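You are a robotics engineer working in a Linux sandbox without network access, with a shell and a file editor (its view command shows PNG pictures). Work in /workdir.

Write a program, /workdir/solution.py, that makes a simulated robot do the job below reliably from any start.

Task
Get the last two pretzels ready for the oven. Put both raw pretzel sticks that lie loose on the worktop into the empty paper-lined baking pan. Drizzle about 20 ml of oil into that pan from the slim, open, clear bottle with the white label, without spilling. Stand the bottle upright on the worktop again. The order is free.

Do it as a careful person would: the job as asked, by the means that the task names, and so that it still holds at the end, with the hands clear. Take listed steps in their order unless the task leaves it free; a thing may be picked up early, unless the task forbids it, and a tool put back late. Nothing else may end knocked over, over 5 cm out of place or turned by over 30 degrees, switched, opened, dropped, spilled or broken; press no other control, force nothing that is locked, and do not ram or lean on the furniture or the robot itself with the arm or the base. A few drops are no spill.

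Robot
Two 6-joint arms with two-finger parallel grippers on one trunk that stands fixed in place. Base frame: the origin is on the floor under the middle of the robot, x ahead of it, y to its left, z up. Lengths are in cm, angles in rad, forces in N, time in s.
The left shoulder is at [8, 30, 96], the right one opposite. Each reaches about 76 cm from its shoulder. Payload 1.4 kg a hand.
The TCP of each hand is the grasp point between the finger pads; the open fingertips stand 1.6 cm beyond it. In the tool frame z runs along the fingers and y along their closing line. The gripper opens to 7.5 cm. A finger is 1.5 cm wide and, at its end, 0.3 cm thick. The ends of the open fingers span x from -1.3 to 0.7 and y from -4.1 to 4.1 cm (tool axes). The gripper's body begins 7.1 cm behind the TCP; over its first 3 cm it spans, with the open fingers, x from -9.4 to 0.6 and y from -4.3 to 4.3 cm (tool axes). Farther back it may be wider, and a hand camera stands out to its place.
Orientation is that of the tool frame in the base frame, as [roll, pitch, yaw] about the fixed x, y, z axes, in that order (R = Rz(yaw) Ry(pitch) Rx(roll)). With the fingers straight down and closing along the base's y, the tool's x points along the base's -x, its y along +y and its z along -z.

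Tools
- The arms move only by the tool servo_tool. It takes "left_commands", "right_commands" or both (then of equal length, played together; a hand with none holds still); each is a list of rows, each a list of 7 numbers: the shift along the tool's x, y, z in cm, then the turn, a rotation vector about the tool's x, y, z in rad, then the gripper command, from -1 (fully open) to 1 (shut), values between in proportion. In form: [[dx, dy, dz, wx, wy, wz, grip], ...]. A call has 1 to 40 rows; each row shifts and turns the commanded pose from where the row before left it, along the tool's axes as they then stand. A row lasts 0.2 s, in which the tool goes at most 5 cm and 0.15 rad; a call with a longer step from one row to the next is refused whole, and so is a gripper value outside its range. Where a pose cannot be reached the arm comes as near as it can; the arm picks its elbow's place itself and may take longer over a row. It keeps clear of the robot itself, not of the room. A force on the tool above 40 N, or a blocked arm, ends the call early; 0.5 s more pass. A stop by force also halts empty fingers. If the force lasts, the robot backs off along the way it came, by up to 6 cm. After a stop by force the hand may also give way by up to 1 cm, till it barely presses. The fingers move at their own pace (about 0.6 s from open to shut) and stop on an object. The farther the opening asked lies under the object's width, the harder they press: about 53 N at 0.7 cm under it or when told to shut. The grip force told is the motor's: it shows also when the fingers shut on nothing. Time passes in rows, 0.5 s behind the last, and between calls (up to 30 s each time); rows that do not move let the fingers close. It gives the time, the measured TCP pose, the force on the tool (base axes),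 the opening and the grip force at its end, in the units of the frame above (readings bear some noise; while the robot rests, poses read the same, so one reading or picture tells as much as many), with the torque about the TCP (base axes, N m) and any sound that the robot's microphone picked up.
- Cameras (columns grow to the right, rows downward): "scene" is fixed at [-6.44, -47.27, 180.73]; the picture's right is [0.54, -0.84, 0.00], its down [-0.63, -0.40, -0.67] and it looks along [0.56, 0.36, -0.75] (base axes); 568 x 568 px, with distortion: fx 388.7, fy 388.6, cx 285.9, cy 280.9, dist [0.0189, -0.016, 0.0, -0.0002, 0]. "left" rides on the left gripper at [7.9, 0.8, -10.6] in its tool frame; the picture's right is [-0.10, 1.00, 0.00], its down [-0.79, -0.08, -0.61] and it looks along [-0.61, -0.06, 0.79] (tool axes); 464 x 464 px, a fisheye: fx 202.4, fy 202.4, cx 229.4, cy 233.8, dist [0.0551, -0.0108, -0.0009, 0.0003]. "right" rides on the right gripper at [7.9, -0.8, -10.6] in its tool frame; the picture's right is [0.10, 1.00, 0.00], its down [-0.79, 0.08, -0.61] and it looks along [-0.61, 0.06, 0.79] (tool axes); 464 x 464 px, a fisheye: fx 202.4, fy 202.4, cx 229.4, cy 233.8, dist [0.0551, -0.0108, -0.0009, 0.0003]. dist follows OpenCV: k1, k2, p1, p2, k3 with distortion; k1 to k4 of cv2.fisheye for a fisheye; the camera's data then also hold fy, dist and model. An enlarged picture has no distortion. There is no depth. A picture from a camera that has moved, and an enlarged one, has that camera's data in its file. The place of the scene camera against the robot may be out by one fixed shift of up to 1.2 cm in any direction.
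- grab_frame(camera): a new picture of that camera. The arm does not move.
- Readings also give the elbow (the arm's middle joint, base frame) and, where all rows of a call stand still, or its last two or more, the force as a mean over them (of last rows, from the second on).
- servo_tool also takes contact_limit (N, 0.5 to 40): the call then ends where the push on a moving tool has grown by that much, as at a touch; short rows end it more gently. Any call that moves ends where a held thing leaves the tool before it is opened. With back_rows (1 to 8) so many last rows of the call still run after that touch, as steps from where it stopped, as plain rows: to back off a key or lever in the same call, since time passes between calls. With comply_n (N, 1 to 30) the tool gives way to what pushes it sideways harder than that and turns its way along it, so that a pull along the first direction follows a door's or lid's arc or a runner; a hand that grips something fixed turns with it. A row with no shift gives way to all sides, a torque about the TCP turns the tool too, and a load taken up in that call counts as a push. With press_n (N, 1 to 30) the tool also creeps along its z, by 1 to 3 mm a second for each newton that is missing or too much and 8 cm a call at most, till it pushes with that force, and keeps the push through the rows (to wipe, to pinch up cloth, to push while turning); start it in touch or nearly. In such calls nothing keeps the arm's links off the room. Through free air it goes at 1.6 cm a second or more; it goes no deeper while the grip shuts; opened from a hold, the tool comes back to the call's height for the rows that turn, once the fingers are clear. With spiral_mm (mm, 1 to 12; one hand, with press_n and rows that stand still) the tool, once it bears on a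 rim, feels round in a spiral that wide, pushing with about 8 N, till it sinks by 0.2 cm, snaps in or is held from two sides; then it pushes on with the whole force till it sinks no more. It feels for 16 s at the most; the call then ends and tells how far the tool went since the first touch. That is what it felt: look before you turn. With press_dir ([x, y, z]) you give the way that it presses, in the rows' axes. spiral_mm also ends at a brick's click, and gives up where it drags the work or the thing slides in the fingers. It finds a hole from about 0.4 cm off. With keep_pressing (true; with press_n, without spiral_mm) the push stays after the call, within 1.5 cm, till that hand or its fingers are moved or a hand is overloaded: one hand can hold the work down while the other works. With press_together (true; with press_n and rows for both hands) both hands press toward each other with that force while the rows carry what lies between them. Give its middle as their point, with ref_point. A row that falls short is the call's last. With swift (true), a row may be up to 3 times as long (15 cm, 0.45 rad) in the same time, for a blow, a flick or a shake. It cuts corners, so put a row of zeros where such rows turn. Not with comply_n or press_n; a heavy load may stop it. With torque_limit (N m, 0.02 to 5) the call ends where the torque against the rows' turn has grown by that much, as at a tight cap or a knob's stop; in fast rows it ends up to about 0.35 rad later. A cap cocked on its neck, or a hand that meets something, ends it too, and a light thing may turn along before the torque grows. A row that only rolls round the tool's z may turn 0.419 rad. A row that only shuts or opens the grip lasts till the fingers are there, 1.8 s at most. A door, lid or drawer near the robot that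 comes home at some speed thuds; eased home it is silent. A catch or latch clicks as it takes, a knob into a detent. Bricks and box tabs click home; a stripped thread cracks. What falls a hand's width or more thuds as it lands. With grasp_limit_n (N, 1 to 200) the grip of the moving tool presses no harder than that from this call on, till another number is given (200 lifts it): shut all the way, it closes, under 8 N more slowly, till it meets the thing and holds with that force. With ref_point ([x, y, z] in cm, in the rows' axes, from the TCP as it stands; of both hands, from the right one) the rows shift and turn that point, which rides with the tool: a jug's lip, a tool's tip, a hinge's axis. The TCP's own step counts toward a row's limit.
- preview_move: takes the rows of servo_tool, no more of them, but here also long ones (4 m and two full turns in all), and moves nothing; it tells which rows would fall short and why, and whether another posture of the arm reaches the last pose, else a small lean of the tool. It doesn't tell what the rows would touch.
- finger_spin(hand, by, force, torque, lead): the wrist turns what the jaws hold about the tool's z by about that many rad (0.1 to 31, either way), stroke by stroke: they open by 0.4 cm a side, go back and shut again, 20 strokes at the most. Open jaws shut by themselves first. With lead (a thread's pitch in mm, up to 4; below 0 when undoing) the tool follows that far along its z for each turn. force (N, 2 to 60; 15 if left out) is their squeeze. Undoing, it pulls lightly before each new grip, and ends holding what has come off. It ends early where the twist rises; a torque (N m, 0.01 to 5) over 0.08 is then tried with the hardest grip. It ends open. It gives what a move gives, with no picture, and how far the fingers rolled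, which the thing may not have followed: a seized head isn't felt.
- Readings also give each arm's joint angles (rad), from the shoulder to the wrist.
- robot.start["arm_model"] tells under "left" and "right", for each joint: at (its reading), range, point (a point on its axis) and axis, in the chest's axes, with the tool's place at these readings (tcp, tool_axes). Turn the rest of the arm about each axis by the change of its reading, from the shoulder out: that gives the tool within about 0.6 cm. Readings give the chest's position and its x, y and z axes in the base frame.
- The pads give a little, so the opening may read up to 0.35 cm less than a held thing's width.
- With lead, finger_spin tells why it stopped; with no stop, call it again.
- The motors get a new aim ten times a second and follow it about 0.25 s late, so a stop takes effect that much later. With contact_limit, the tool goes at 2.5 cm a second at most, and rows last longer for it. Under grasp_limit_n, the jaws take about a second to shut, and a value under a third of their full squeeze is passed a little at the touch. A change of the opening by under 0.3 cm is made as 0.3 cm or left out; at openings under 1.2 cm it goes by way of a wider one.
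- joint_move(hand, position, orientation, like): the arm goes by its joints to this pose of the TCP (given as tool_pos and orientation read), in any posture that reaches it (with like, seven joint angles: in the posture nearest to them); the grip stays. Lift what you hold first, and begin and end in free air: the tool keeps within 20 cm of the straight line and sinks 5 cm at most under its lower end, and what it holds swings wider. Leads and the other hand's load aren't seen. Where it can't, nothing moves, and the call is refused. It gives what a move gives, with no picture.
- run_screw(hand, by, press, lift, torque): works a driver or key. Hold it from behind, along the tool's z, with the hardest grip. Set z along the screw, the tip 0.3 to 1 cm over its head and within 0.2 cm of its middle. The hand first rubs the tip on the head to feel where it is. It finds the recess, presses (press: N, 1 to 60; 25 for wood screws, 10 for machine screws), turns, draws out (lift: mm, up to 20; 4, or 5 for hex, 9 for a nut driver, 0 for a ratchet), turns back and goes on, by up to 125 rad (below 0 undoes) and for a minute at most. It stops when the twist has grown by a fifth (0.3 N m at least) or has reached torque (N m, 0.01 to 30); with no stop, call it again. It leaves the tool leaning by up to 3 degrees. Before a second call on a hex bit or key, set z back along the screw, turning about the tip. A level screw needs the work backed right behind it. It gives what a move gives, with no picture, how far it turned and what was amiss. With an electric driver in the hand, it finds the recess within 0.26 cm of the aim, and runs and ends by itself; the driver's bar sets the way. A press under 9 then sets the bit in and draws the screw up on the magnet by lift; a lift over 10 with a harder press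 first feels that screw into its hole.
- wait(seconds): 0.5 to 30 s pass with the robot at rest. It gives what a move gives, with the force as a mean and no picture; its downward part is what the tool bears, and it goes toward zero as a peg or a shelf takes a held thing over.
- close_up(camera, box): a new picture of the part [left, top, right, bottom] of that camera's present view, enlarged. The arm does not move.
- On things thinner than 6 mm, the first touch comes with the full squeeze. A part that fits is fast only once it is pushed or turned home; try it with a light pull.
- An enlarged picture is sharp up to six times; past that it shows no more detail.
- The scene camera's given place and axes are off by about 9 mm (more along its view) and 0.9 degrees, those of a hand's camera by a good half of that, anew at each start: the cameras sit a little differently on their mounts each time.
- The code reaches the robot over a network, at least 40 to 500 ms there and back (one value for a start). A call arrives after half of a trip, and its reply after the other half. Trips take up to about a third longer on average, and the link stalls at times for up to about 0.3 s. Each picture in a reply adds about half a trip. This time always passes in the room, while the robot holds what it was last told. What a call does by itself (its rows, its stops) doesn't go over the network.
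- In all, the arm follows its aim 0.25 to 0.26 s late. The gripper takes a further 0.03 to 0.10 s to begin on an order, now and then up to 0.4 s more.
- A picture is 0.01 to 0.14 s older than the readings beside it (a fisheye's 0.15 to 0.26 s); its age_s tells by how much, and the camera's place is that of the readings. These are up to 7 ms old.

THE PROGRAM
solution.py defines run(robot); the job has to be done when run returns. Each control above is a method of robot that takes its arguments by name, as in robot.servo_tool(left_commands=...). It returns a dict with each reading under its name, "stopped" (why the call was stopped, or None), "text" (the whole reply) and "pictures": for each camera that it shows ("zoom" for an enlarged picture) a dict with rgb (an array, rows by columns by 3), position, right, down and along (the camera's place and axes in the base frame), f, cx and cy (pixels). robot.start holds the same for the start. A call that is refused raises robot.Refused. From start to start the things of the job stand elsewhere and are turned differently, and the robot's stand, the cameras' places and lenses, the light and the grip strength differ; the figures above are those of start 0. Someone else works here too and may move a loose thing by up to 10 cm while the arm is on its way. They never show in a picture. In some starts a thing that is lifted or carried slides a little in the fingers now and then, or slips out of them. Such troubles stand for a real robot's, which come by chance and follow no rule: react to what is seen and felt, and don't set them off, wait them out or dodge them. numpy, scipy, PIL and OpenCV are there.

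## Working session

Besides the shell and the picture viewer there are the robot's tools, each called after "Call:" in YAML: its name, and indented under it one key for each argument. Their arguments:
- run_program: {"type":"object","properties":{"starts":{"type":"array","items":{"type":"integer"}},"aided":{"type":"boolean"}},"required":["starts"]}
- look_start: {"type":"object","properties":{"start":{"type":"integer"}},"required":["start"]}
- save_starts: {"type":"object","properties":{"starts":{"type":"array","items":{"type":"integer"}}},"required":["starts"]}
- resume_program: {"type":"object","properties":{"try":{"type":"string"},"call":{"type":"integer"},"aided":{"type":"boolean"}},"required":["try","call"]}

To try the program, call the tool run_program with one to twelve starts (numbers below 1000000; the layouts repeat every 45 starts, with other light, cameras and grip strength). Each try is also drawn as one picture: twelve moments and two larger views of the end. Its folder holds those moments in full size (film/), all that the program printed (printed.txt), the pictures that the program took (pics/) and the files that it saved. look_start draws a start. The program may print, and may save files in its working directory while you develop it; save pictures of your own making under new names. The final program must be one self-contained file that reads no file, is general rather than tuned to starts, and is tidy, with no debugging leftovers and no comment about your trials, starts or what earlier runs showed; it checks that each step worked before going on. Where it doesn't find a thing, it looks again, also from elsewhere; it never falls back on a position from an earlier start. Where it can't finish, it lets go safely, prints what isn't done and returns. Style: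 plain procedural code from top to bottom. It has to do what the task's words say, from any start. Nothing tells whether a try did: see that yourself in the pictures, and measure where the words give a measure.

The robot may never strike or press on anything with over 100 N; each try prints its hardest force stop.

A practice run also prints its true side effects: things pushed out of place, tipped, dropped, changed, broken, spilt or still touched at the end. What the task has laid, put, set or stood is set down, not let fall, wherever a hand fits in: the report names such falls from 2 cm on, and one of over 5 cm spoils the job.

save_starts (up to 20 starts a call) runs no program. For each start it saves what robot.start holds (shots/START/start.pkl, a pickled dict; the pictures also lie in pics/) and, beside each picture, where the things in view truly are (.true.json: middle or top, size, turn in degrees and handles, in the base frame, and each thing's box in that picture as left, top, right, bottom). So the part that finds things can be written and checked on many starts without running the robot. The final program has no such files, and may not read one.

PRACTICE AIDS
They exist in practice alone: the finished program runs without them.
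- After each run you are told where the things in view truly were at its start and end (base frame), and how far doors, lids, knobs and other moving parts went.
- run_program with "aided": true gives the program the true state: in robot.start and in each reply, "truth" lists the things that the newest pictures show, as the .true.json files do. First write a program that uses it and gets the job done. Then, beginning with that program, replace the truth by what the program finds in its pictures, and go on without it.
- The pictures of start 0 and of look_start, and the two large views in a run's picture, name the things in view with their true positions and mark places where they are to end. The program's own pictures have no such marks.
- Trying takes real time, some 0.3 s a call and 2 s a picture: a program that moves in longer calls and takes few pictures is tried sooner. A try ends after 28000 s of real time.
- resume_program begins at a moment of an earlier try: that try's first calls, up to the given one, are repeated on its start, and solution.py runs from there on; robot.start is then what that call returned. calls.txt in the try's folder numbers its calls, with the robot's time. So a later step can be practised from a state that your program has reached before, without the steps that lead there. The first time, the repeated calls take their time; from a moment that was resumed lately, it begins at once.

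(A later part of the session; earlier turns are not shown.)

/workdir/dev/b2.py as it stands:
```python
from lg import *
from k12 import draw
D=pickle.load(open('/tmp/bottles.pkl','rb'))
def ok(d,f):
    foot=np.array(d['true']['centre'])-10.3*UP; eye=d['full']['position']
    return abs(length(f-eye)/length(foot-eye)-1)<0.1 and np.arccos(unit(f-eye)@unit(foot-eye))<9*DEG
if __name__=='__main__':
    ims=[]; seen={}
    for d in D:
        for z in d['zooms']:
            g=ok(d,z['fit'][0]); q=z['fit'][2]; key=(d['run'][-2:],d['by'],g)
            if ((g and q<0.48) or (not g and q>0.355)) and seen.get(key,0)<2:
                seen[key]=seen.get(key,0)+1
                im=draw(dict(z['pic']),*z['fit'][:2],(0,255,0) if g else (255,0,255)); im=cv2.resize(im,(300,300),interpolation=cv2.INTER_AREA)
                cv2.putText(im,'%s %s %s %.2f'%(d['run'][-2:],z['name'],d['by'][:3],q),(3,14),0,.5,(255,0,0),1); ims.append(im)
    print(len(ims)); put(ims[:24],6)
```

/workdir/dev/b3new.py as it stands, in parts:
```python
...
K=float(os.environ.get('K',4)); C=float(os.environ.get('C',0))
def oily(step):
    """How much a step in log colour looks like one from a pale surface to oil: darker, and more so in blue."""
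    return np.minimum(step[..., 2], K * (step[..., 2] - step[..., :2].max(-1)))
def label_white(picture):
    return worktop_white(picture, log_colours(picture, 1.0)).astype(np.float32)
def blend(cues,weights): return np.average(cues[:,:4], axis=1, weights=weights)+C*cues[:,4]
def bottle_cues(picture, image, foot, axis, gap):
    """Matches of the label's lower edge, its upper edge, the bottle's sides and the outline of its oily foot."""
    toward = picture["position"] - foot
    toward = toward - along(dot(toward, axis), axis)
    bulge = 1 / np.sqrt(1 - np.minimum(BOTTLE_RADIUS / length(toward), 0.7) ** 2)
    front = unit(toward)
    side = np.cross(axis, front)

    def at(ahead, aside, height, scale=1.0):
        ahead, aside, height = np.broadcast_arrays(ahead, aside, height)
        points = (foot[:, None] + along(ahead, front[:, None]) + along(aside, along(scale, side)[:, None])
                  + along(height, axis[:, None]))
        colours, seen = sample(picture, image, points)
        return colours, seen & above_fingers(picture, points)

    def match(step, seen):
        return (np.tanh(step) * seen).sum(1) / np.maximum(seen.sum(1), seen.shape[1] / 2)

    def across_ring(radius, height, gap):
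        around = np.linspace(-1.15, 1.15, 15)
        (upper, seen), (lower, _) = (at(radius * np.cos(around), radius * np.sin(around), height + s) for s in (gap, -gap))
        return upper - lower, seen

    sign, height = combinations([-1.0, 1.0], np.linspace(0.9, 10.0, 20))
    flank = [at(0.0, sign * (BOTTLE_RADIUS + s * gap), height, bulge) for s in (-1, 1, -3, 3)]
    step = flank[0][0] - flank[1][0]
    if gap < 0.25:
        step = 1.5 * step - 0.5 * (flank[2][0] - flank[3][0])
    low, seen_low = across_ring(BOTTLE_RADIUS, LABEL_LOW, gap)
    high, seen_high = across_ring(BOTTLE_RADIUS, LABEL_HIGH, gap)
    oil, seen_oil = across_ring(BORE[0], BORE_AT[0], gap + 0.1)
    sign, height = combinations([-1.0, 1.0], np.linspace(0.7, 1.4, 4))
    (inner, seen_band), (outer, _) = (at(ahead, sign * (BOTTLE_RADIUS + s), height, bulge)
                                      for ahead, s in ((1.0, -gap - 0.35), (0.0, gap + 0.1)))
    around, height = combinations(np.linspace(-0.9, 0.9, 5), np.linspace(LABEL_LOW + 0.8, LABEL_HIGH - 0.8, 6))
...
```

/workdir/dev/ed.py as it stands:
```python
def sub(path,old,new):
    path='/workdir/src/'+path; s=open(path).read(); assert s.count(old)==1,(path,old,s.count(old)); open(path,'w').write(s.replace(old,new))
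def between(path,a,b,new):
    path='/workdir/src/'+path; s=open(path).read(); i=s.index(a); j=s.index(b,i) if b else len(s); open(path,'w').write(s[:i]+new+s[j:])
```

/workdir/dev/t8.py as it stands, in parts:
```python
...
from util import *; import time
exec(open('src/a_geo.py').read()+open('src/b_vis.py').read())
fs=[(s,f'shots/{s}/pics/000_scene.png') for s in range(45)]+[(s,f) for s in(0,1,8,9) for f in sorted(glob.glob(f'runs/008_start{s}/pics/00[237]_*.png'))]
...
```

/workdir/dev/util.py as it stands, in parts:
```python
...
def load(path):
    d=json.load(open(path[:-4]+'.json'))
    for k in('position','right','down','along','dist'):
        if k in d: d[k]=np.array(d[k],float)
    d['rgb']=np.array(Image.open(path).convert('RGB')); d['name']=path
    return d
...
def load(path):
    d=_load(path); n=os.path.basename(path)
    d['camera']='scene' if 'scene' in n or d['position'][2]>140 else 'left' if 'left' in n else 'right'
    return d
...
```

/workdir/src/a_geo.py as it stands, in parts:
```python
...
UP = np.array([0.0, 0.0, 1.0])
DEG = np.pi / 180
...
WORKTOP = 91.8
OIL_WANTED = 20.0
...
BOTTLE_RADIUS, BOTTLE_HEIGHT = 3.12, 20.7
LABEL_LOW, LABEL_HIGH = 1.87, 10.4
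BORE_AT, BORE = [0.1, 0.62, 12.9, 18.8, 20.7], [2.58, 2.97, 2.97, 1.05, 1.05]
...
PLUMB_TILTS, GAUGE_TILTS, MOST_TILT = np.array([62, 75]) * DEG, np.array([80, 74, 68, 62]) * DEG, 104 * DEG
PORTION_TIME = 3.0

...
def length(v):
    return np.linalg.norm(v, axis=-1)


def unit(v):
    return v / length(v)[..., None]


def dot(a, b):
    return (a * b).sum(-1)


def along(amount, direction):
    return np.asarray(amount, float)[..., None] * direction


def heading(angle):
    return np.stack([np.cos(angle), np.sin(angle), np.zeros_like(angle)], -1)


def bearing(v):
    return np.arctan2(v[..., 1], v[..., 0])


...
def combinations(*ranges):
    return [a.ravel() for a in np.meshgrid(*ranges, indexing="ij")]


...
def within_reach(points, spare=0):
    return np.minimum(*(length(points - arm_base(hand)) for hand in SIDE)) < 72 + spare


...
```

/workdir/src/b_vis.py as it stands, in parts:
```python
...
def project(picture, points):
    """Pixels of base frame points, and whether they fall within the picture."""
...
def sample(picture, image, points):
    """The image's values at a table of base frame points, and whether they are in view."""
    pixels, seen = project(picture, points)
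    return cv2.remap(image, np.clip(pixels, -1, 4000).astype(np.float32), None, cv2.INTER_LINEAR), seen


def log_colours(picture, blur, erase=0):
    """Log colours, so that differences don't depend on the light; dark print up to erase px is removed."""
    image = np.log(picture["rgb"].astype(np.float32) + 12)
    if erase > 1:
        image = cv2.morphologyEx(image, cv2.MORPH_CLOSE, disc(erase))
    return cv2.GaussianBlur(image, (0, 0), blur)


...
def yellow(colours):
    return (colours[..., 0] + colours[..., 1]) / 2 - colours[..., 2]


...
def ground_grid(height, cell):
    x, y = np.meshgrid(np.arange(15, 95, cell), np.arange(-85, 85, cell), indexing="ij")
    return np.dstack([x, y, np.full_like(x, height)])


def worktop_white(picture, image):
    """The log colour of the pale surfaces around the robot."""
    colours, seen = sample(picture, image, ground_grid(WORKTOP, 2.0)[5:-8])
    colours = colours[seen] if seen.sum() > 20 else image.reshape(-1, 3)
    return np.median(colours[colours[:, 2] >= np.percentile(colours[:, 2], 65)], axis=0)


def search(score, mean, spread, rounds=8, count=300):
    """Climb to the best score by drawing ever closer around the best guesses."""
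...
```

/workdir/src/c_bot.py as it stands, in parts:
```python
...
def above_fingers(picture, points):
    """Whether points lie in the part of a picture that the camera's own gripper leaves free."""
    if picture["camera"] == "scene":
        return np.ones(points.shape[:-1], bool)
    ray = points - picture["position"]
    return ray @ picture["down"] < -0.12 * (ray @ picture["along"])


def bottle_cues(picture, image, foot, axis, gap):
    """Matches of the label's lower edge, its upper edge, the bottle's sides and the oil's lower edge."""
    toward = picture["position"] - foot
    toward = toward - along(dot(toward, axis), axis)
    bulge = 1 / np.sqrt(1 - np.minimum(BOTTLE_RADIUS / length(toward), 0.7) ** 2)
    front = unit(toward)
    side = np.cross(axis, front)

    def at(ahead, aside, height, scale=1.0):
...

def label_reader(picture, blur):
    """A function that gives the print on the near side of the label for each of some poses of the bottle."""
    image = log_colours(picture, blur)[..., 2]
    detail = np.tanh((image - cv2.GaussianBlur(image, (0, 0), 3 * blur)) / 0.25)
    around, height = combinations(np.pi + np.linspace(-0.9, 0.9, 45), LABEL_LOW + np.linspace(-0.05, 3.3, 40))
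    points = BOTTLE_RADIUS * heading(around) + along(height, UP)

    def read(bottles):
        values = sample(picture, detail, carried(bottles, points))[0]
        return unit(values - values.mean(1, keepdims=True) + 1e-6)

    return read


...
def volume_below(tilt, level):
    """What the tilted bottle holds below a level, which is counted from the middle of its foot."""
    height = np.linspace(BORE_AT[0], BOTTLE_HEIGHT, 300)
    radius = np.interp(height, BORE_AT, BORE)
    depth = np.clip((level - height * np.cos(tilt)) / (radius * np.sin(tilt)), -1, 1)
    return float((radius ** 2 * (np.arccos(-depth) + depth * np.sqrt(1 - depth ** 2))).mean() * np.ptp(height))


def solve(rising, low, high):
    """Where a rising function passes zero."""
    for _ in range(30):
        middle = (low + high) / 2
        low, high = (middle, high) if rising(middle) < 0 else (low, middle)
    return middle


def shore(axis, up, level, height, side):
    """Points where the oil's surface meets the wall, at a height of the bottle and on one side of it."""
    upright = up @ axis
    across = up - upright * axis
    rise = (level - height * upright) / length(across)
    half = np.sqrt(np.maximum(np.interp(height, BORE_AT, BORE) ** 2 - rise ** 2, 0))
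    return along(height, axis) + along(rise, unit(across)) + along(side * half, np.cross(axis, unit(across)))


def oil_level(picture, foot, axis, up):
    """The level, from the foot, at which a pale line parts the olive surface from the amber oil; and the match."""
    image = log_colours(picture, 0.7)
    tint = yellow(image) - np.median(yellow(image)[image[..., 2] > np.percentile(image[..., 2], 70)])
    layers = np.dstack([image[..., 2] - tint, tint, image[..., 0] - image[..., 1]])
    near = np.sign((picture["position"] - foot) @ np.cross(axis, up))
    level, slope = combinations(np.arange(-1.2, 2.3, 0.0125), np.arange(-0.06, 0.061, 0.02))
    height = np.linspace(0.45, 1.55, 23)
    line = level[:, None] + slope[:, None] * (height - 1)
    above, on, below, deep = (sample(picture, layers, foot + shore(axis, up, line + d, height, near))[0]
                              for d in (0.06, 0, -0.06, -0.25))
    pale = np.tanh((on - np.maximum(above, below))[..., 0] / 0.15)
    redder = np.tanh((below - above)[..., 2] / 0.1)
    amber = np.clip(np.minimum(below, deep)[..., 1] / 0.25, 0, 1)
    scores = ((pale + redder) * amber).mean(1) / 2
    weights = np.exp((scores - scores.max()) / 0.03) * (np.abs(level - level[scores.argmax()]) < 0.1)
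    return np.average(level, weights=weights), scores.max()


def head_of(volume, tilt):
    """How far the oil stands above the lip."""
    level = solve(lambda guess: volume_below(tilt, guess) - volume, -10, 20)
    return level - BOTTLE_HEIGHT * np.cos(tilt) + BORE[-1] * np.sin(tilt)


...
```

```bash
cd /workdir/dev; cat ed.py; cp -r ../src /tmp/src_012; python3 - <<'E'
from ed import *
f='/workdir/src/c_bot.py'
s=open(f).read(); a=s.index('def bottle_cues'); b=s.index('def label_reader')
new='''def oily(step):
    """How much a step in log colour is like the one from oil to a pale surface, which gains most in blue."""
    return np.minimum(step[..., 2], 4 * (step[..., 2] - step[..., :2].max(-1)))


def bottle_match(picture, colours, foot, axis, gap, weights):
    """How well bottles match; the weights are for the label's lower and upper edge, the sides and the oily foot."""
    toward = picture["position"] - foot
    lost = ((foot[:, 2] - WORKTOP) / (1 + 0.06 * length(toward))) ** 2
    toward = toward - along(dot(toward, axis), axis)
    bulge = 1 / np.sqrt(1 - np.minimum(BOTTLE_RADIUS / length(toward), 0.7) ** 2)
    front = unit(toward)
    side = np.cross(axis, front)

    def at(ahead, aside, height, scale=1.0):
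        ahead, aside, height = np.broadcast_arrays(ahead, aside, height)
        points = (foot[:, None] + along(ahead, front[:, None]) + along(aside, along(scale, side)[:, None])
                  + along(height, axis[:, None]))
        values, seen = sample(picture, colours, points)
        return values, seen & above_fingers(picture, points)

    def match(step, seen):
        return (np.tanh(step) * seen).sum(1) / np.maximum(seen.sum(1), seen.shape[1] / 2)

    def across_ring(radius, height, gap):
        around = np.linspace(-1.15, 1.15, 15)
        (upper, seen), (lower, _) = (at(radius * np.cos(around), radius * np.sin(around), height + s) for s in (gap, -gap))
        return upper - lower, seen

    sign, height = combinations([-1.0, 1.0], np.linspace(0.9, 10.0, 20))
    (inner, _), (outer, seen_side) = (at(0.0, sign * (BOTTLE_RADIUS + s), height, bulge) for s in (-gap, gap))
    flank = inner - outer
    if gap < 0.25:
        inner, outer = (at(0.0, sign * (BOTTLE_RADIUS + 3 * s), height, bulge)[0] for s in (-gap, gap))
        flank = 1.5 * flank - 0.5 * (inner - outer)
    low, seen_low = across_ring(BOTTLE_RADIUS, LABEL_LOW, gap)
    high, seen_high = across_ring(BOTTLE_RADIUS, LABEL_HIGH, gap)
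    base, seen_base = across_ring(BORE[0], BORE_AT[0], gap + 0.1)
    sign, height = combinations([-1.0, 1.0], np.linspace(0.7, 1.4, 4))
    (band, seen_band), (beside, _) = (at(ahead, sign * (BOTTLE_RADIUS + s), height, bulge)
                                      for ahead, s in ((1.0, -gap - 0.35), (0.0, gap + 0.1)))
    around, height = combinations(np.linspace(-0.9, 0.9, 5), np.linspace(LABEL_LOW + 0.8, LABEL_HIGH - 0.8, 6))
    label, seen_label = at(BOTTLE_RADIUS * np.cos(around), BOTTLE_RADIUS * np.sin(around), height)
    stain = np.ptp(label, axis=-1) / 0.3 + np.maximum(0, -0.7 - label.mean(-1)) / 0.5
    cues = [match(oily(low) / 0.4, seen_low),
            match(-high.mean(-1) / 0.15, seen_high),
            match((np.abs(flank).max(-1) + np.abs(flank[..., 0] - flank[..., 2])) / 0.2, seen_side),
            match(oily(np.hstack([-base, beside - band])) / 0.35, np.hstack([seen_base, seen_band]))]
    return np.average(cues, axis=0, weights=weights) - 0.4 * match(stain ** 2, seen_label) - 0.02 * lost


def fit_bottle(picture, foot, axis, gaps, weights=(1, 0.7, 1.5, 1), lean=0.04):
    """Foot, axis and match of the bottle, searched ever more finely around a guess."""
    sight = foot + LABEL_LOW * axis - picture["position"]
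    sight = unit(sight - BOTTLE_RADIUS * heading(bearing(sight)))
    side = unit(np.cross(axis, sight))
    shifts = np.array([sight, side, np.cross(sight, side)])
    leans = np.array([np.cross(side, axis), side])
    distance = length(foot - picture["position"])
    per_cm = picture["f"] / distance

    def placed(g):
        tilted = unit(axis + g[:, 3:] @ leans)
        return foot + g[:, :3] @ shifts + 2 * (axis - tilted), tilted

    def score(g):
        return bottle_match(picture, colours, *placed(g), gap, weights) - 0.004 * dot(g[:, 3:], g[:, 3:]) / lean ** 2

    guess, white = np.zeros(5), worktop_white(picture, log_colours(picture, 1.0))
    for gap in np.maximum(gaps, 1 / per_cm):
        colours = log_colours(picture, max(0.6, 0.5 * gap * per_cm), 0.2 * per_cm) - white
        guess, match = search(score, guess, [0.35 * gap * distance, 1.5 * gap, 1.2 * gap, lean, lean / 2], 7, 200)
    foot, axis = placed(guess[None])
    return foot[0], axis[0], match


def find_bottles(picture, near=None):
    """Foot, axis and match of upright bottles with a white label over a band of oil, the likeliest first."""
    eye = picture["position"]
    image = log_colours(picture, 1.0)
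    colours = image - worktop_white(picture, image)
    grid = ground_grid(WORKTOP, 0.7)
    front = along(BOTTLE_RADIUS, heading(bearing(eye - grid))) + UP
    (ground, _), (band, seen), (label, _) = (sample(picture, colours, grid + front + h * UP) for h in (-2.5, 0, 1.8))
    likely = np.minimum(oily(label - band), (ground - band)[..., 2] + 0.1)
    likely *= seen * (label.mean(-1) > -0.7) * (np.abs(yellow(label)) < 0.25)
    likely *= within_reach(grid, 8) if near is None else length(grid - near) < 16
    best = np.argsort(-likely.ravel())[:min(900, (likely > 0.15).sum())]
    if not len(best):
        return []
    grid, front = grid.reshape(-1, 3)[best], front.reshape(-1, 3)[best]
    feet = np.concatenate([eye + scale * (grid + front - eye) - front for scale in (0.72, 0.85, 1.0, 1.17)])
    scores = bottle_match(picture, colours, feet, np.tile(UP, (len(feet), 1)), 0.6, (1, 1, 1, 1.3))
    found = []
    while len(found) < 3 and scores.max() > 0.25:
        foot = feet[scores.argmax()]
        found.append(fit_bottle(picture, foot, UP, (0.5, 0.2, 0.08)))
        scores[length(np.cross(feet - eye, unit(foot - eye))) < 4] = 0
    return sorted(found, key=lambda fit: -fit[2])


'''
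s=s[:a]+new+s[b:]
a=s.index('def oil_level'); b=s.index('def head_of')
s=s[:a]+'''def oil_level(picture, foot, axis, up):
    """The level, from the foot, at which a pale line or a step parts the olive surface from the amber oil; and the match."""
    image = log_colours(picture, 0.7)
    tint = yellow(image) - np.median(yellow(image)[image[..., 2] > np.percentile(image[..., 2], 70)])
    layers = np.dstack([image[..., 2] - tint, tint, image[..., 0] - image[..., 1], image[..., 0]])
    near = np.sign((picture["position"] - foot) @ np.cross(axis, up))
    level, slope = combinations(np.arange(-1.2, 2.3, 0.0125), np.arange(-0.06, 0.061, 0.02))
    height = np.linspace(0.4, 1.65, 26)
    line = level[:, None] + slope[:, None] * (height - 1)
    above, on, below, deep = (sample(picture, layers, foot + shore(axis, up, line + d, height, near))[0]
                              for d in (0.06, 0, -0.06, -0.25))
    pale = np.tanh(np.maximum(0, on - np.maximum(above, below))[..., 0] / 0.15)
    redder = np.tanh((below - above)[..., 2] / 0.1)
    step = np.tanh(np.abs(below - above)[..., 3] / 0.2)
    amber = np.clip(np.maximum(below, deep)[..., 1] / 0.25, 0, 1)
    scores = ((pale + redder + step) * amber).sum(1) / np.maximum(amber.sum(1), 0.65 * len(height)) / 3
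    weights = np.exp((scores - scores.max()) / 0.03) * (np.abs(level - level[scores.argmax()]) < 0.1)
    return np.average(level, weights=weights), scores.max()


'''+s[b:]
open(f,'w').write(s)
sub('/workdir/src/b_vis.py',"return np.median(colours[colours[:, 2] >= np.percentile(colours[:, 2], 65)], axis=0)","return np.median(colours[colours[:, 2] >= np.percentile(colours[:, 2], 65)], axis=0)")
E
grep -n "astype(np.float32)" ../src/*.py | cut -c1-150; cat > b7.py <<'E'
from b2 import *
import time
def work(i):
    d=D[i]; t=time.time(); F=find_bottles(d['full'],d['near']); out=dict(F=F,Z=[]); out['t']=time.time()-t
    for z in d['zooms']:
        p=z['pic']; C=[f for f in F if project(p,f[0]+np.array([[0,0,0.],[0,0,5]]))[1].all()]
        g=C[0] if C else z['guess']
        out['Z'].append((fit_bottle(p,g[0],g[1],(0.3,0.12,0.05)),[0],bool(C)))
    return out
if __name__=='__main__':
    from multiprocessing import Pool
    R=Pool(2).map(work,range(len(D))); pickle.dump(R,open('/tmp/b3.pkl','wb'))
    E=[]
    for d,r in zip(D,R):
        for z,x in zip(d['zooms'],r['Z']):
            if d['by']=='close_in' and ok(d,x[0][0]) and ok(d,z['fit'][0]) and z['fit'][2]>0.46: E.append([*(x[0][0]-z['fit'][0]),*((x[0][1]-z['fit'][1])[:2]/DEG)])
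    print('new-old',np.round(np.percentile(E,[0,5,50,95,100],axis=0),2).tolist())
E
export OMP_NUM_THREADS=1; python3 b7.py; python3 b4.py
```

```text
def sub(path,old,new):
    path='/workdir/src/'+path; s=open(path).read(); assert s.count(old)==1,(path,old,s.count(old)); open(path,'w').write(s.replace(old,new))
def between(path,a,b,new):
    path='/workdir/src/'+path; s=open(path).read(); i=s.index(a); j=s.index(b,i) if b else len(s); open(path,'w').write(s[:i]+new+s[j:])
../src/b_vis.py:32:    return cv2.remap(image, np.clip(pixels, -1, 4000).astype(np.float32), None, cv2.INTER_LINEAR), seen
../src/b_vis.py:37:    image = np.log(picture["rgb"].astype(np.float32) + 12)
../src/b_vis.py:127:    tint = np.where(lit, np.maximum(yellow(colours), -0.03), 2).astype(np.float32)
../src/b_vis.py:131:    return np.dstack([np.clip(pink(colours), -0.1, 0.1), pale, free]).astype(np.float32)
../src/b_vis.py:190:    colours = cv2.GaussianBlur(colours - worktop_white(picture, image).astype(np.float32), (0, 0), 0.8)
../src/b_vis.py:192:    tint = np.where(lit, yellow(colours), 2).astype(np.float32)
new-old [[-0.3, -0.49, -0.32, -5.58, -1.48], [-0.01, -0.2, -0.13, -1.79, -1.09], [0.14, -0.0, -0.0, -0.29, -0.08], [0.37, 0.2, 0.1, 1.69, 0.66], [1.1, 0.22, 0.32, 3.12, 2.08]]
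locate_bottle 115 visible 111 top1 old 99 new 108 any 110 t 1.5
  full q good [0.28, 0.36, 0.61, 0.66] bad [0.62, 0.62, 0.52, 0.5, 0.49, 0.49, 0.49, 0.48, 0.47, 0.47, 0.47, 0.47]
  zoom good 108 [0.44, 0.56, 0.64, 0.69] cue p5 [0.0] bad 37
    0.43 1t49 053 [0]
    0.39 2t56 094 [0]
    0.38 2t57 046 [0]
    0.35 1t46 007 [0]
close_in 82 visible 82 top1 old 63 new 74 any 75 t 1.4
  full q good [0.37, 0.52, 0.59, 0.69] bad [0.75, 0.71, 0.69, 0.69, 0.69, 0.68, 0.68, 0.67, 0.67, 0.66, 0.65, 0.63]
  zoom good 100 [0.47, 0.52, 0.56, 0.59] cue p5 [0.0] bad 3
    0.71 2t58 127 [0]
    0.71 2t58 096 [0]
    0.50 2t57 118 [0]
stand_bottle 21 visible 21 top1 old 17 new 20 any 20 t 1.4
  full q good [0.6, 0.62, 0.69, 0.73] bad [0.62, 0.58, 0.54, 0.53, 0.47, 0.45, 0.43, 0.43, 0.36, 0.34, 0.31, 0.31]
  zoom good 23 [0.57, 0.61, 0.63, 0.69] cue p5 [0.0] bad 0Traceback (most recent call last):
  File "<stdin>", line 130, in <module>
  File "/workdir/dev/ed.py", line 2, in sub
    path='/workdir/src/'+path; s=open(path).read(); assert s.count(old)==1,(path,old,s.count(old)); open(path,'w').write(s.replace(old,new))
                                 ~~~~^^^^^^
FileNotFoundError: [Errno 2] No such file or directory: '/workdir/src//workdir/src/b_vis.py'
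```

```bash
cd /workdir/dev; cat > p8.py <<'E'
from lg import *
D=pickle.load(open('/tmp/pours.pkl','rb'))
Vs=np.arange(30,130,5.); brim=np.array([solve(lambda t:head_of(v,t),60*DEG,110*DEG) for v in Vs])/DEG
print(dict(zip(Vs.astype(int).tolist(),np.round(brim,1).tolist())))
print('lever',[round((head_of(v,(b+2)*DEG))/2,3) for v,b in zip(Vs[::4],brim[::4])])
def sim(V,S,lead,G,p):
    P=np.zeros_like(lead); out=[]
    for t,g in S:
        for _ in range(30): P=P+G*np.maximum(0,t/DEG+lead-np.interp(V-P,Vs,brim))**p*0.1
        out.append(P)
    return np.array(out)
lead=np.arange(-4,4,0.02)
for p in (1,1.5,2.2,3):
    row=[]
    for G in (0.1,0.2,0.4,0.8,1.6,3.2,6.4):
        tot=0;Ls=[]
        for k,(V,S) in D.items():
            if len(S)<2 or k[:2]=='64': continue
            c=((sim(V,S,lead,G,p)-np.array([g for t,g in S])[:,None])**2).sum(0); tot+=c.min(); Ls.append(lead[c.argmin()])
        row.append('G%.1f:%.0f(%.1f+-%.1f)'%(G,tot,np.mean(Ls),np.std(Ls)))
    print(p,*row)
print(sum(len(S) for k,(V,S) in D.items() if len(S)>1 and k[:2]!='64'))
E
python3 p8.py
```

```text
{30: 95.2, 35: 94.8, 40: 94.4, 45: 94.0, 50: 93.7, 55: 93.4, 60: 93.1, 65: 92.7, 70: 92.5, 75: 92.2, 80: 91.9, 85: 91.6, 90: 91.3, 95: 91.1, 100: 90.8, 105: 90.5, 110: 90.3, 115: 90.0, 120: 89.7, 125: 89.5}
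lever [np.float64(0.181), np.float64(0.199), np.float64(0.204), np.float64(0.207), np.float64(0.208)]
1 G0.1:3568(4.0+-0.0) G0.2:1647(4.0+-0.0) G0.4:514(3.5+-0.6) G0.8:379(1.1+-0.5) G1.6:215(-0.2+-0.4) G3.2:84(-0.9+-0.3) G6.4:70(-1.4+-0.2)
1.5 G0.1:1148(4.0+-0.0) G0.2:418(3.2+-0.5) G0.4:311(1.4+-0.4) G0.8:188(0.3+-0.4) G1.6:91(-0.4+-0.3) G3.2:50(-0.9+-0.3) G6.4:68(-1.3+-0.2)
2.2 G0.1:279(2.4+-0.4) G0.2:191(1.3+-0.3) G0.4:112(0.5+-0.3) G0.8:61(-0.1+-0.3) G1.6:45(-0.6+-0.3) G3.2:54(-1.0+-0.2) G6.4:71(-1.2+-0.2)
3 G0.1:98(1.1+-0.3) G0.2:61(0.5+-0.3) G0.4:43(0.0+-0.3) G0.8:43(-0.4+-0.2) G1.6:52(-0.7+-0.2) G3.2:65(-1.0+-0.2) G6.4:75(-1.2+-0.2)
23
```

```bash
cd /workdir/dev; python3 - <<'E'
from ed import *
between('c_bot.py','def solve','def shore','')
between('c_bot.py','def head_of',None,'''def brim_tilt(volume):
    """The tilt at which this much oil just reaches the lip."""
    tilts = np.arange(104, 84, -0.5) * DEG
    kept = [volume_below(tilt, BOTTLE_HEIGHT * np.cos(tilt) - BORE[-1] * np.sin(tilt)) for tilt in tilts]
    return np.interp(volume, kept, tilts)


def guess_flows(volume, poured, count=3000):
    """Guesses of the tilt at which the flow sets in, of how fast it grows, and of the gauge's zero."""
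    random = np.random.default_rng(0)
    return SimpleNamespace(random=random, rise=(brim_tilt(volume - 20) - brim_tilt(volume)) / 20,
                           onset=brim_tilt(volume) + (0.5 + 0.8 * random.standard_t(4, count)) * DEG,
                           gain=1.4 * random.lognormal(0, 0.5, count), zero=random.normal(poured, 0.7, count),
                           poured=np.full(count, float(poured)))


def portion(flows, tilts):
    """What runs over the lip in the time of one portion, for each guess."""
    amount = 0.0
    for _ in range(15):
        head = np.maximum(0, tilts - flows.onset - flows.rise * amount) / DEG
        amount = amount + np.minimum(flows.gain * head ** 2.2 * PORTION_TIME / 15, 8 * head)
    return amount


def next_tilt(flows):
    """The steepest tilt that is unlikely to bring the oil in the pan much over what is wanted."""
    shaky = flows.random.normal(0, TILT_NOISE, len(flows.onset))
    tilts = np.minimum(np.median(flows.onset) + np.arange(-2, 3, 0.05) * DEG, MOST_TILT)
    most = np.percentile(flows.poured + portion(flows, tilts[:, None] + shaky), 93, axis=1)
    return tilts[np.searchsorted(most[1:], OIL_WANTED + 2.5)]


def note_portion(flows, tilt, gone):
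    """Count a portion in, and keep the guesses that agree with what the gauge finds gone, if it was read."""
    count = len(flows.onset)
    amount = portion(flows, flows.random.normal(tilt, TILT_NOISE, count))
    flows.poured = flows.poured + amount
    flows.onset = flows.onset + flows.rise * amount + flows.random.normal(0, 0.6 * TILT_NOISE, count)
    if gone is not None:
        weights = (1 + ((flows.poured - flows.zero - gone) / 2.5) ** 2) ** -3.5
        kept = flows.random.choice(count, count, p=weights / weights.sum())
        flows.onset, flows.gain, flows.zero, flows.poured = (
            each[kept] for each in (flows.onset, flows.gain, flows.zero, flows.poured))
''')
sub('a_geo.py','PORTION_TIME = 3.0','PORTION_TIME, TILT_NOISE = 3.0, 0.2 * DEG')
E
cat > p9.py <<'E'
from lg import *
import time
rs=np.random.default_rng(1)
def trial(lead,G,p,jit,noise):
    V=85; f=guess_flows(V,0.0); P=0; b=rs.normal(0,noise*0.7); seq=[]
    for n in range(14):
        if OIL_WANTED-f.poured.mean()<1.3: break
        t=next_tilt(f); tt=t/DEG+lead+rs.normal(0,jit); P0=P
        for _ in range(30): P+=min(G*max(0,tt-91.6-0.058*P)**p*0.1,8)
        note_portion(f,t,P+b+rs.normal(0,noise)); seq.append(round(P-P0,1))
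    return P,f.poured.mean(),seq
t=time.time()
for lead in (-3.5,-2,-1,-0.5,0,0.7,1.5):
    R=[trial(lead+rs.normal(0,0.1),1.5*rs.lognormal(0,0.3),rs.uniform(1.7,2.8),0.2,1.1) for _ in range(20)]
    P=np.array([r[0] for r in R]); print(lead,'P %.1f+-%.1f [%.1f %.1f] n %.1f'%(P.mean(),P.std(),P.min(),P.max(),np.mean([len(r[2]) for r in R])),[float(x) for x in R[0][2]])
print((time.time()-t)/140)
E
OMP_NUM_THREADS=1 python3 p9.py
```

```text
-3.5 P 20.5+-1.6 [17.9 24.3] n 5.3 [0.0, 0.0, 14.0, 4.2, 0.2, 1.0]
-2 P 20.2+-1.8 [17.5 26.9] n 4.5 [0.0, 10.6, 3.0, 2.7, 2.5, 2.3]
-1 P 21.4+-2.9 [16.1 27.3] n 3.4 [2.2, 9.5, 5.7, 1.8]
-0.5 P 20.5+-1.6 [17.3 24.1] n 3.5 [6.5, 5.0, 7.7, 0.1]
0 P 20.9+-2.7 [17.1 30.0] n 3.1 [13.7, 3.1, 1.7, 1.2, 1.7]
0.7 P 21.6+-2.8 [17.0 27.3] n 1.5 [13.4, 7.5]
1.5 P 28.4+-5.4 [19.5 38.0] n 1.1 [28.8]
0.5351291060447693
```

```bash
cd /workdir && wc -l src/*.py && cat mk.sh && cat src/a_geo.py
```

```text
  223 src/a_geo.py
  215 src/b_vis.py
  259 src/c_bot.py
  187 src/d_plan.py
  113 src/e_move.py
  525 src/f_job.py
 1522 total
#!/bin/bash
cd /workdir
if [ "$1" = final ]; then cat src/*.py > solution.py; else cat src/*.py dev/wrap.py $1 > solution.py; fi
python3 -m py_compile solution.py && wc -l solution.py
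"""Lay two raw pretzel sticks in the lined pan, drizzle 20 ml of oil into it, stand the bottle back.

Lengths are in cm, angles in rad, volumes in ml. A pose is a 4 x 4 matrix in the base frame.
"""
from types import SimpleNamespace

import cv2
import numpy as np
from scipy.spatial.transform import Rotation

UP = np.array([0.0, 0.0, 1.0])
DEG = np.pi / 180

# The things of the job
WORKTOP = 91.8
OIL_WANTED = 20.0
PAPER_HALF = np.array([20.0, 13.5])
PAN_FLOOR_HALF = np.array([17.5, 12.0])
PAPER_EDGE = WORKTOP + 2.0
STICK_HALF = 7.8
STICK_MIDDLE = WORKTOP + 1.3
BOTTLE_RADIUS, BOTTLE_HEIGHT = 3.12, 20.7
LABEL_LOW, LABEL_HIGH = 1.87, 10.4
BORE_AT, BORE = [0.1, 0.62, 12.9, 18.8, 20.7], [2.58, 2.97, 2.97, 1.05, 1.05]

# The arms: swing, shoulder, elbow, wrist pitch, wrist yaw, roll
SIDE = {"left": 1, "right": -1}
UPPER_ARM, FOREARM, WRIST_LINK, ELBOW_OFFSET = 26.4, 25.23, 7.35, 0.24
WRIST_TO_TCP = np.array([4.43, 0.0, 16.78])
JOINT_LOW = np.array([-2.5, -1.536, 0.3, -1.536, -1.536, -2.06])
JOINT_HIGH = np.array([2.5, 2.06, 3.054, 1.536, 1.536, 2.06])
FULL_OPENING = 7.5

# The ways of working
VIEWS = np.array([(15, -10), (0, -35), (35, 10), (-15, -55), (55, -20)]) * DEG
HOVER_HEIGHT, CARRY_HEIGHT, STICK_DROP = WORKTOP + 12, WORKTOP + 16.5, 0.8
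ASTRIDE, BESIDE, PINCHED, RELEASED = 5.4, 3.4, 1.25, 4.2
DOUGH_GRIP, BOTTLE_GRIP = 4, 30
STAND_OFF, BOTTLE_LIFT = 12.0, 5.5
PLUMB_TILTS, GAUGE_TILTS, MOST_TILT = np.array([62, 75]) * DEG, np.array([80, 74, 68, 62]) * DEG, 104 * DEG
PORTION_TIME, TILT_NOISE = 3.0, 0.2 * DEG


# ---------------------------------------------------------------- geometry

def length(v):
    return np.linalg.norm(v, axis=-1)


def unit(v):
    return v / length(v)[..., None]


def dot(a, b):
    return (a * b).sum(-1)


def along(amount, direction):
    return np.asarray(amount, float)[..., None] * direction


def heading(angle):
    return np.stack([np.cos(angle), np.sin(angle), np.zeros_like(angle)], -1)


def bearing(v):
    return np.arctan2(v[..., 1], v[..., 0])


def wrapped(angle, period=2 * np.pi):
    return (angle + period / 2) % period - period / 2


def combinations(*ranges):
    return [a.ravel() for a in np.meshgrid(*ranges, indexing="ij")]


def turn(vector):
    """Rotation matrices for rotation vectors."""
    return Rotation.from_rotvec(vector.reshape(-1, 3)).as_matrix().reshape(vector.shape + (3,))


def turn_between(a, b):
    """The rotation vector, in the axes of pose a, that leads to pose b."""
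    return Rotation.from_matrix(a[:3, :3].T @ b[:3, :3]).as_rotvec()


def pose(place, axes):
    result = np.zeros(np.broadcast_shapes(place.shape[:-1], axes.shape[:-2]) + (4, 4))
    result[..., :3, :3], result[..., :3, 3], result[..., 3, 3] = axes, place, 1
    return result


def shifted(poses, shift):
    return pose(poses[..., :3, 3] + shift, poses[..., :3, :3])


def carried(poses, points):
    """Where points that ride with the poses lie in the base frame."""
    return poses[..., None, :3, 3] + np.asarray(points, float) @ np.swapaxes(poses[..., :3, :3], -1, -2)


def pointing(azimuth, dip):
    """Tool axes with the fingers dipped below the horizon and closing level."""
    azimuth, dip = np.broadcast_arrays(azimuth, dip)
    z = along(np.cos(dip), heading(azimuth)) - along(np.sin(dip), UP)
    y = heading(azimuth + np.pi / 2)
    return np.stack([np.cross(y, z), y, z], -1)


def in_pan_axes(pan, points):
    return (points - pan[:3, 3]) @ pan[:3, :2]


# ---------------------------------------------------------------- the arms

def arm_base(hand):
    return np.array([6.0, 30.0 * SIDE[hand], 96.0])


def within_reach(points, spare=0):
    return np.minimum(*(length(points - arm_base(hand)) for hand in SIDE)) < 72 + spare


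def joints(hand, poses):
    """Joint angles for tool poses; NaN where a pose is out of reach."""
    wrist = poses[..., :3, 3] - poses[..., :3, :3] @ WRIST_TO_TCP - arm_base(hand)
    x, z = poses[..., :3, 0], poses[..., :3, 2]
    swing = bearing(wrist)
    out = heading(swing)
    yaw = np.arcsin(np.clip(dot(z, np.cross(UP, out)), -1, 1))
    slope = np.arctan2(dot(z, out), z[..., 2]) % (2 * np.pi)
    far = length(wrist[..., :2]) - 2 - WRIST_LINK * np.sin(slope)
    high = wrist[..., 2] - WRIST_LINK * np.cos(slope)
    cosine = (far ** 2 + high ** 2 - UPPER_ARM ** 2 - FOREARM ** 2) / (2 * UPPER_ARM * FOREARM)
    bend = np.arccos(np.where(np.abs(cosine) < 1, cosine, np.nan))
    shoulder = np.arctan2(far, high) - np.arctan2(FOREARM * np.sin(bend), UPPER_ARM + FOREARM * cosine)
    elbow = bend + ELBOW_OFFSET
    unrolled = along(np.cos(slope), out) - along(np.sin(slope), UP)
    roll = np.arctan2(dot(np.cross(unrolled, x), z), dot(unrolled, x))
    return np.stack([swing, shoulder, elbow, slope - shoulder - elbow, yaw, roll], -1)


def skeleton(hand, angles):
    """Elbow, end of the forearm, wrist and tool pose for joint angles."""
    swing, shoulder, bend, pitch, yaw, roll = np.moveaxis(angles, -1, 0)
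    out = heading(swing)

    def link(slope):
        return along(np.sin(slope), out) + along(np.cos(slope), UP)

    slope = shoulder + bend + pitch
    elbow = arm_base(hand) + 2 * out + UPPER_ARM * link(shoulder)
    forearm = elbow + FOREARM * link(shoulder + bend - ELBOW_OFFSET)
    wrist = forearm + WRIST_LINK * link(slope)
    z = along(np.cos(yaw), link(slope)) + along(np.sin(yaw), np.cross(UP, out))
    unrolled = link(slope + np.pi / 2)
    x = along(np.cos(roll), unrolled) + along(np.sin(roll), np.cross(z, unrolled))
    axes = np.stack([x, np.cross(z, x), z], -1)
    return elbow, forearm, wrist, pose(wrist + axes @ WRIST_TO_TCP, axes)


def body_balls(hand, poses):
    """Centres and radii of balls that cover the hand camera, the gripper's body and the arm."""
    elbow, forearm, wrist, _ = skeleton(hand, joints(hand, poses))
    corners = [[x, y, z] for x in (-9.4, 0.6) for y in (-4.3, 4.3) for z in (-7.1, -10.1)]
    on_hand = carried(poses, [[7.9, 0.8 * SIDE[hand], -10.6], [-4.4, 0, -12]] + corners)
    on_arm = np.stack([wrist, forearm, (2 * forearm + elbow) / 3, (forearm + 2 * elbow) / 3], -2)
    return np.concatenate([on_hand, on_arm], -2), np.array([1.8, 3.6] + [0.4] * 8 + [5, 5, 3.5, 3.5])


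def post_gap(points, foot, height):
    """Distance of points from an upright line."""
    return length(points - foot - along(np.clip(points[..., 2] - foot[2], 0, height), UP))


def fits(hand, poses, pan=None, bottle=None, slack=0.1):
    """Whether the arm reaches each pose, clear of the worktop, itself, the pan and the bottle."""
    angles = joints(hand, poses)
    good = ((angles > JOINT_LOW + slack) & (angles < JOINT_HIGH - slack)).all(-1)
    balls, radii = body_balls(hand, poses)
    ground = WORKTOP + 1.0
    if pan is not None:
        over = (np.abs(in_pan_axes(pan, balls)) < PAPER_HALF + radii[:, None] + 2).all(-1)
        ground = np.where(over, PAPER_EDGE + 1.8, ground)
    good &= (balls[..., 2] - radii > ground).all(-1)
    good &= (post_gap(balls[..., :11, :], arm_base(hand), 6) - radii[:11] > 6).all(-1)
    if bottle is not None:
        good &= (post_gap(balls, bottle, BOTTLE_HEIGHT - 3) - radii > BOTTLE_RADIUS + 3).all(-1)
        good &= post_gap(poses[..., :3, 3], bottle, BOTTLE_HEIGHT - 3) > BOTTLE_RADIUS + 5
    return good


def eased(count):
    return (1 - np.cos(np.pi * np.arange(1, count + 1) / count)) / 2


def timed(curve, step=4.0, twist=0.12):
    """One pose a row along curve(0..1), starting and ending softly."""
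    coarse = curve(np.linspace(0, 1, 21))
    pace = max(max(length(b[:3, 3] - a[:3, 3]) / step, length(turn_between(a, b)) / twist)
               for a, b in zip(coarse, coarse[1:]))
    return curve(eased(max(1, int(np.ceil(32 * pace)))))


def straight(a, b, step=4.0):
    shift, twist = b[:3, 3] - a[:3, 3], turn_between(a, b)
    return timed(lambda s: pose(a[:3, 3] + along(s, shift), a[:3, :3] @ turn(along(s, twist))), step)


def swung(hand, a, b):
    """The way from a to b on which all joints turn evenly."""
    first, last = joints(hand, a), joints(hand, b)
    if np.isnan(first + last).any():
        return straight(a, b)
    return timed(lambda s: skeleton(hand, first + along(s, last - first))[3])


def lookout(hand, azimuth):
    """A high, drawn-in pose from which the hand camera overlooks the worktop."""
    return pose(arm_base(hand) + 22 * heading(azimuth) + 23.5 * UP, pointing(azimuth, 40 * DEG))
```

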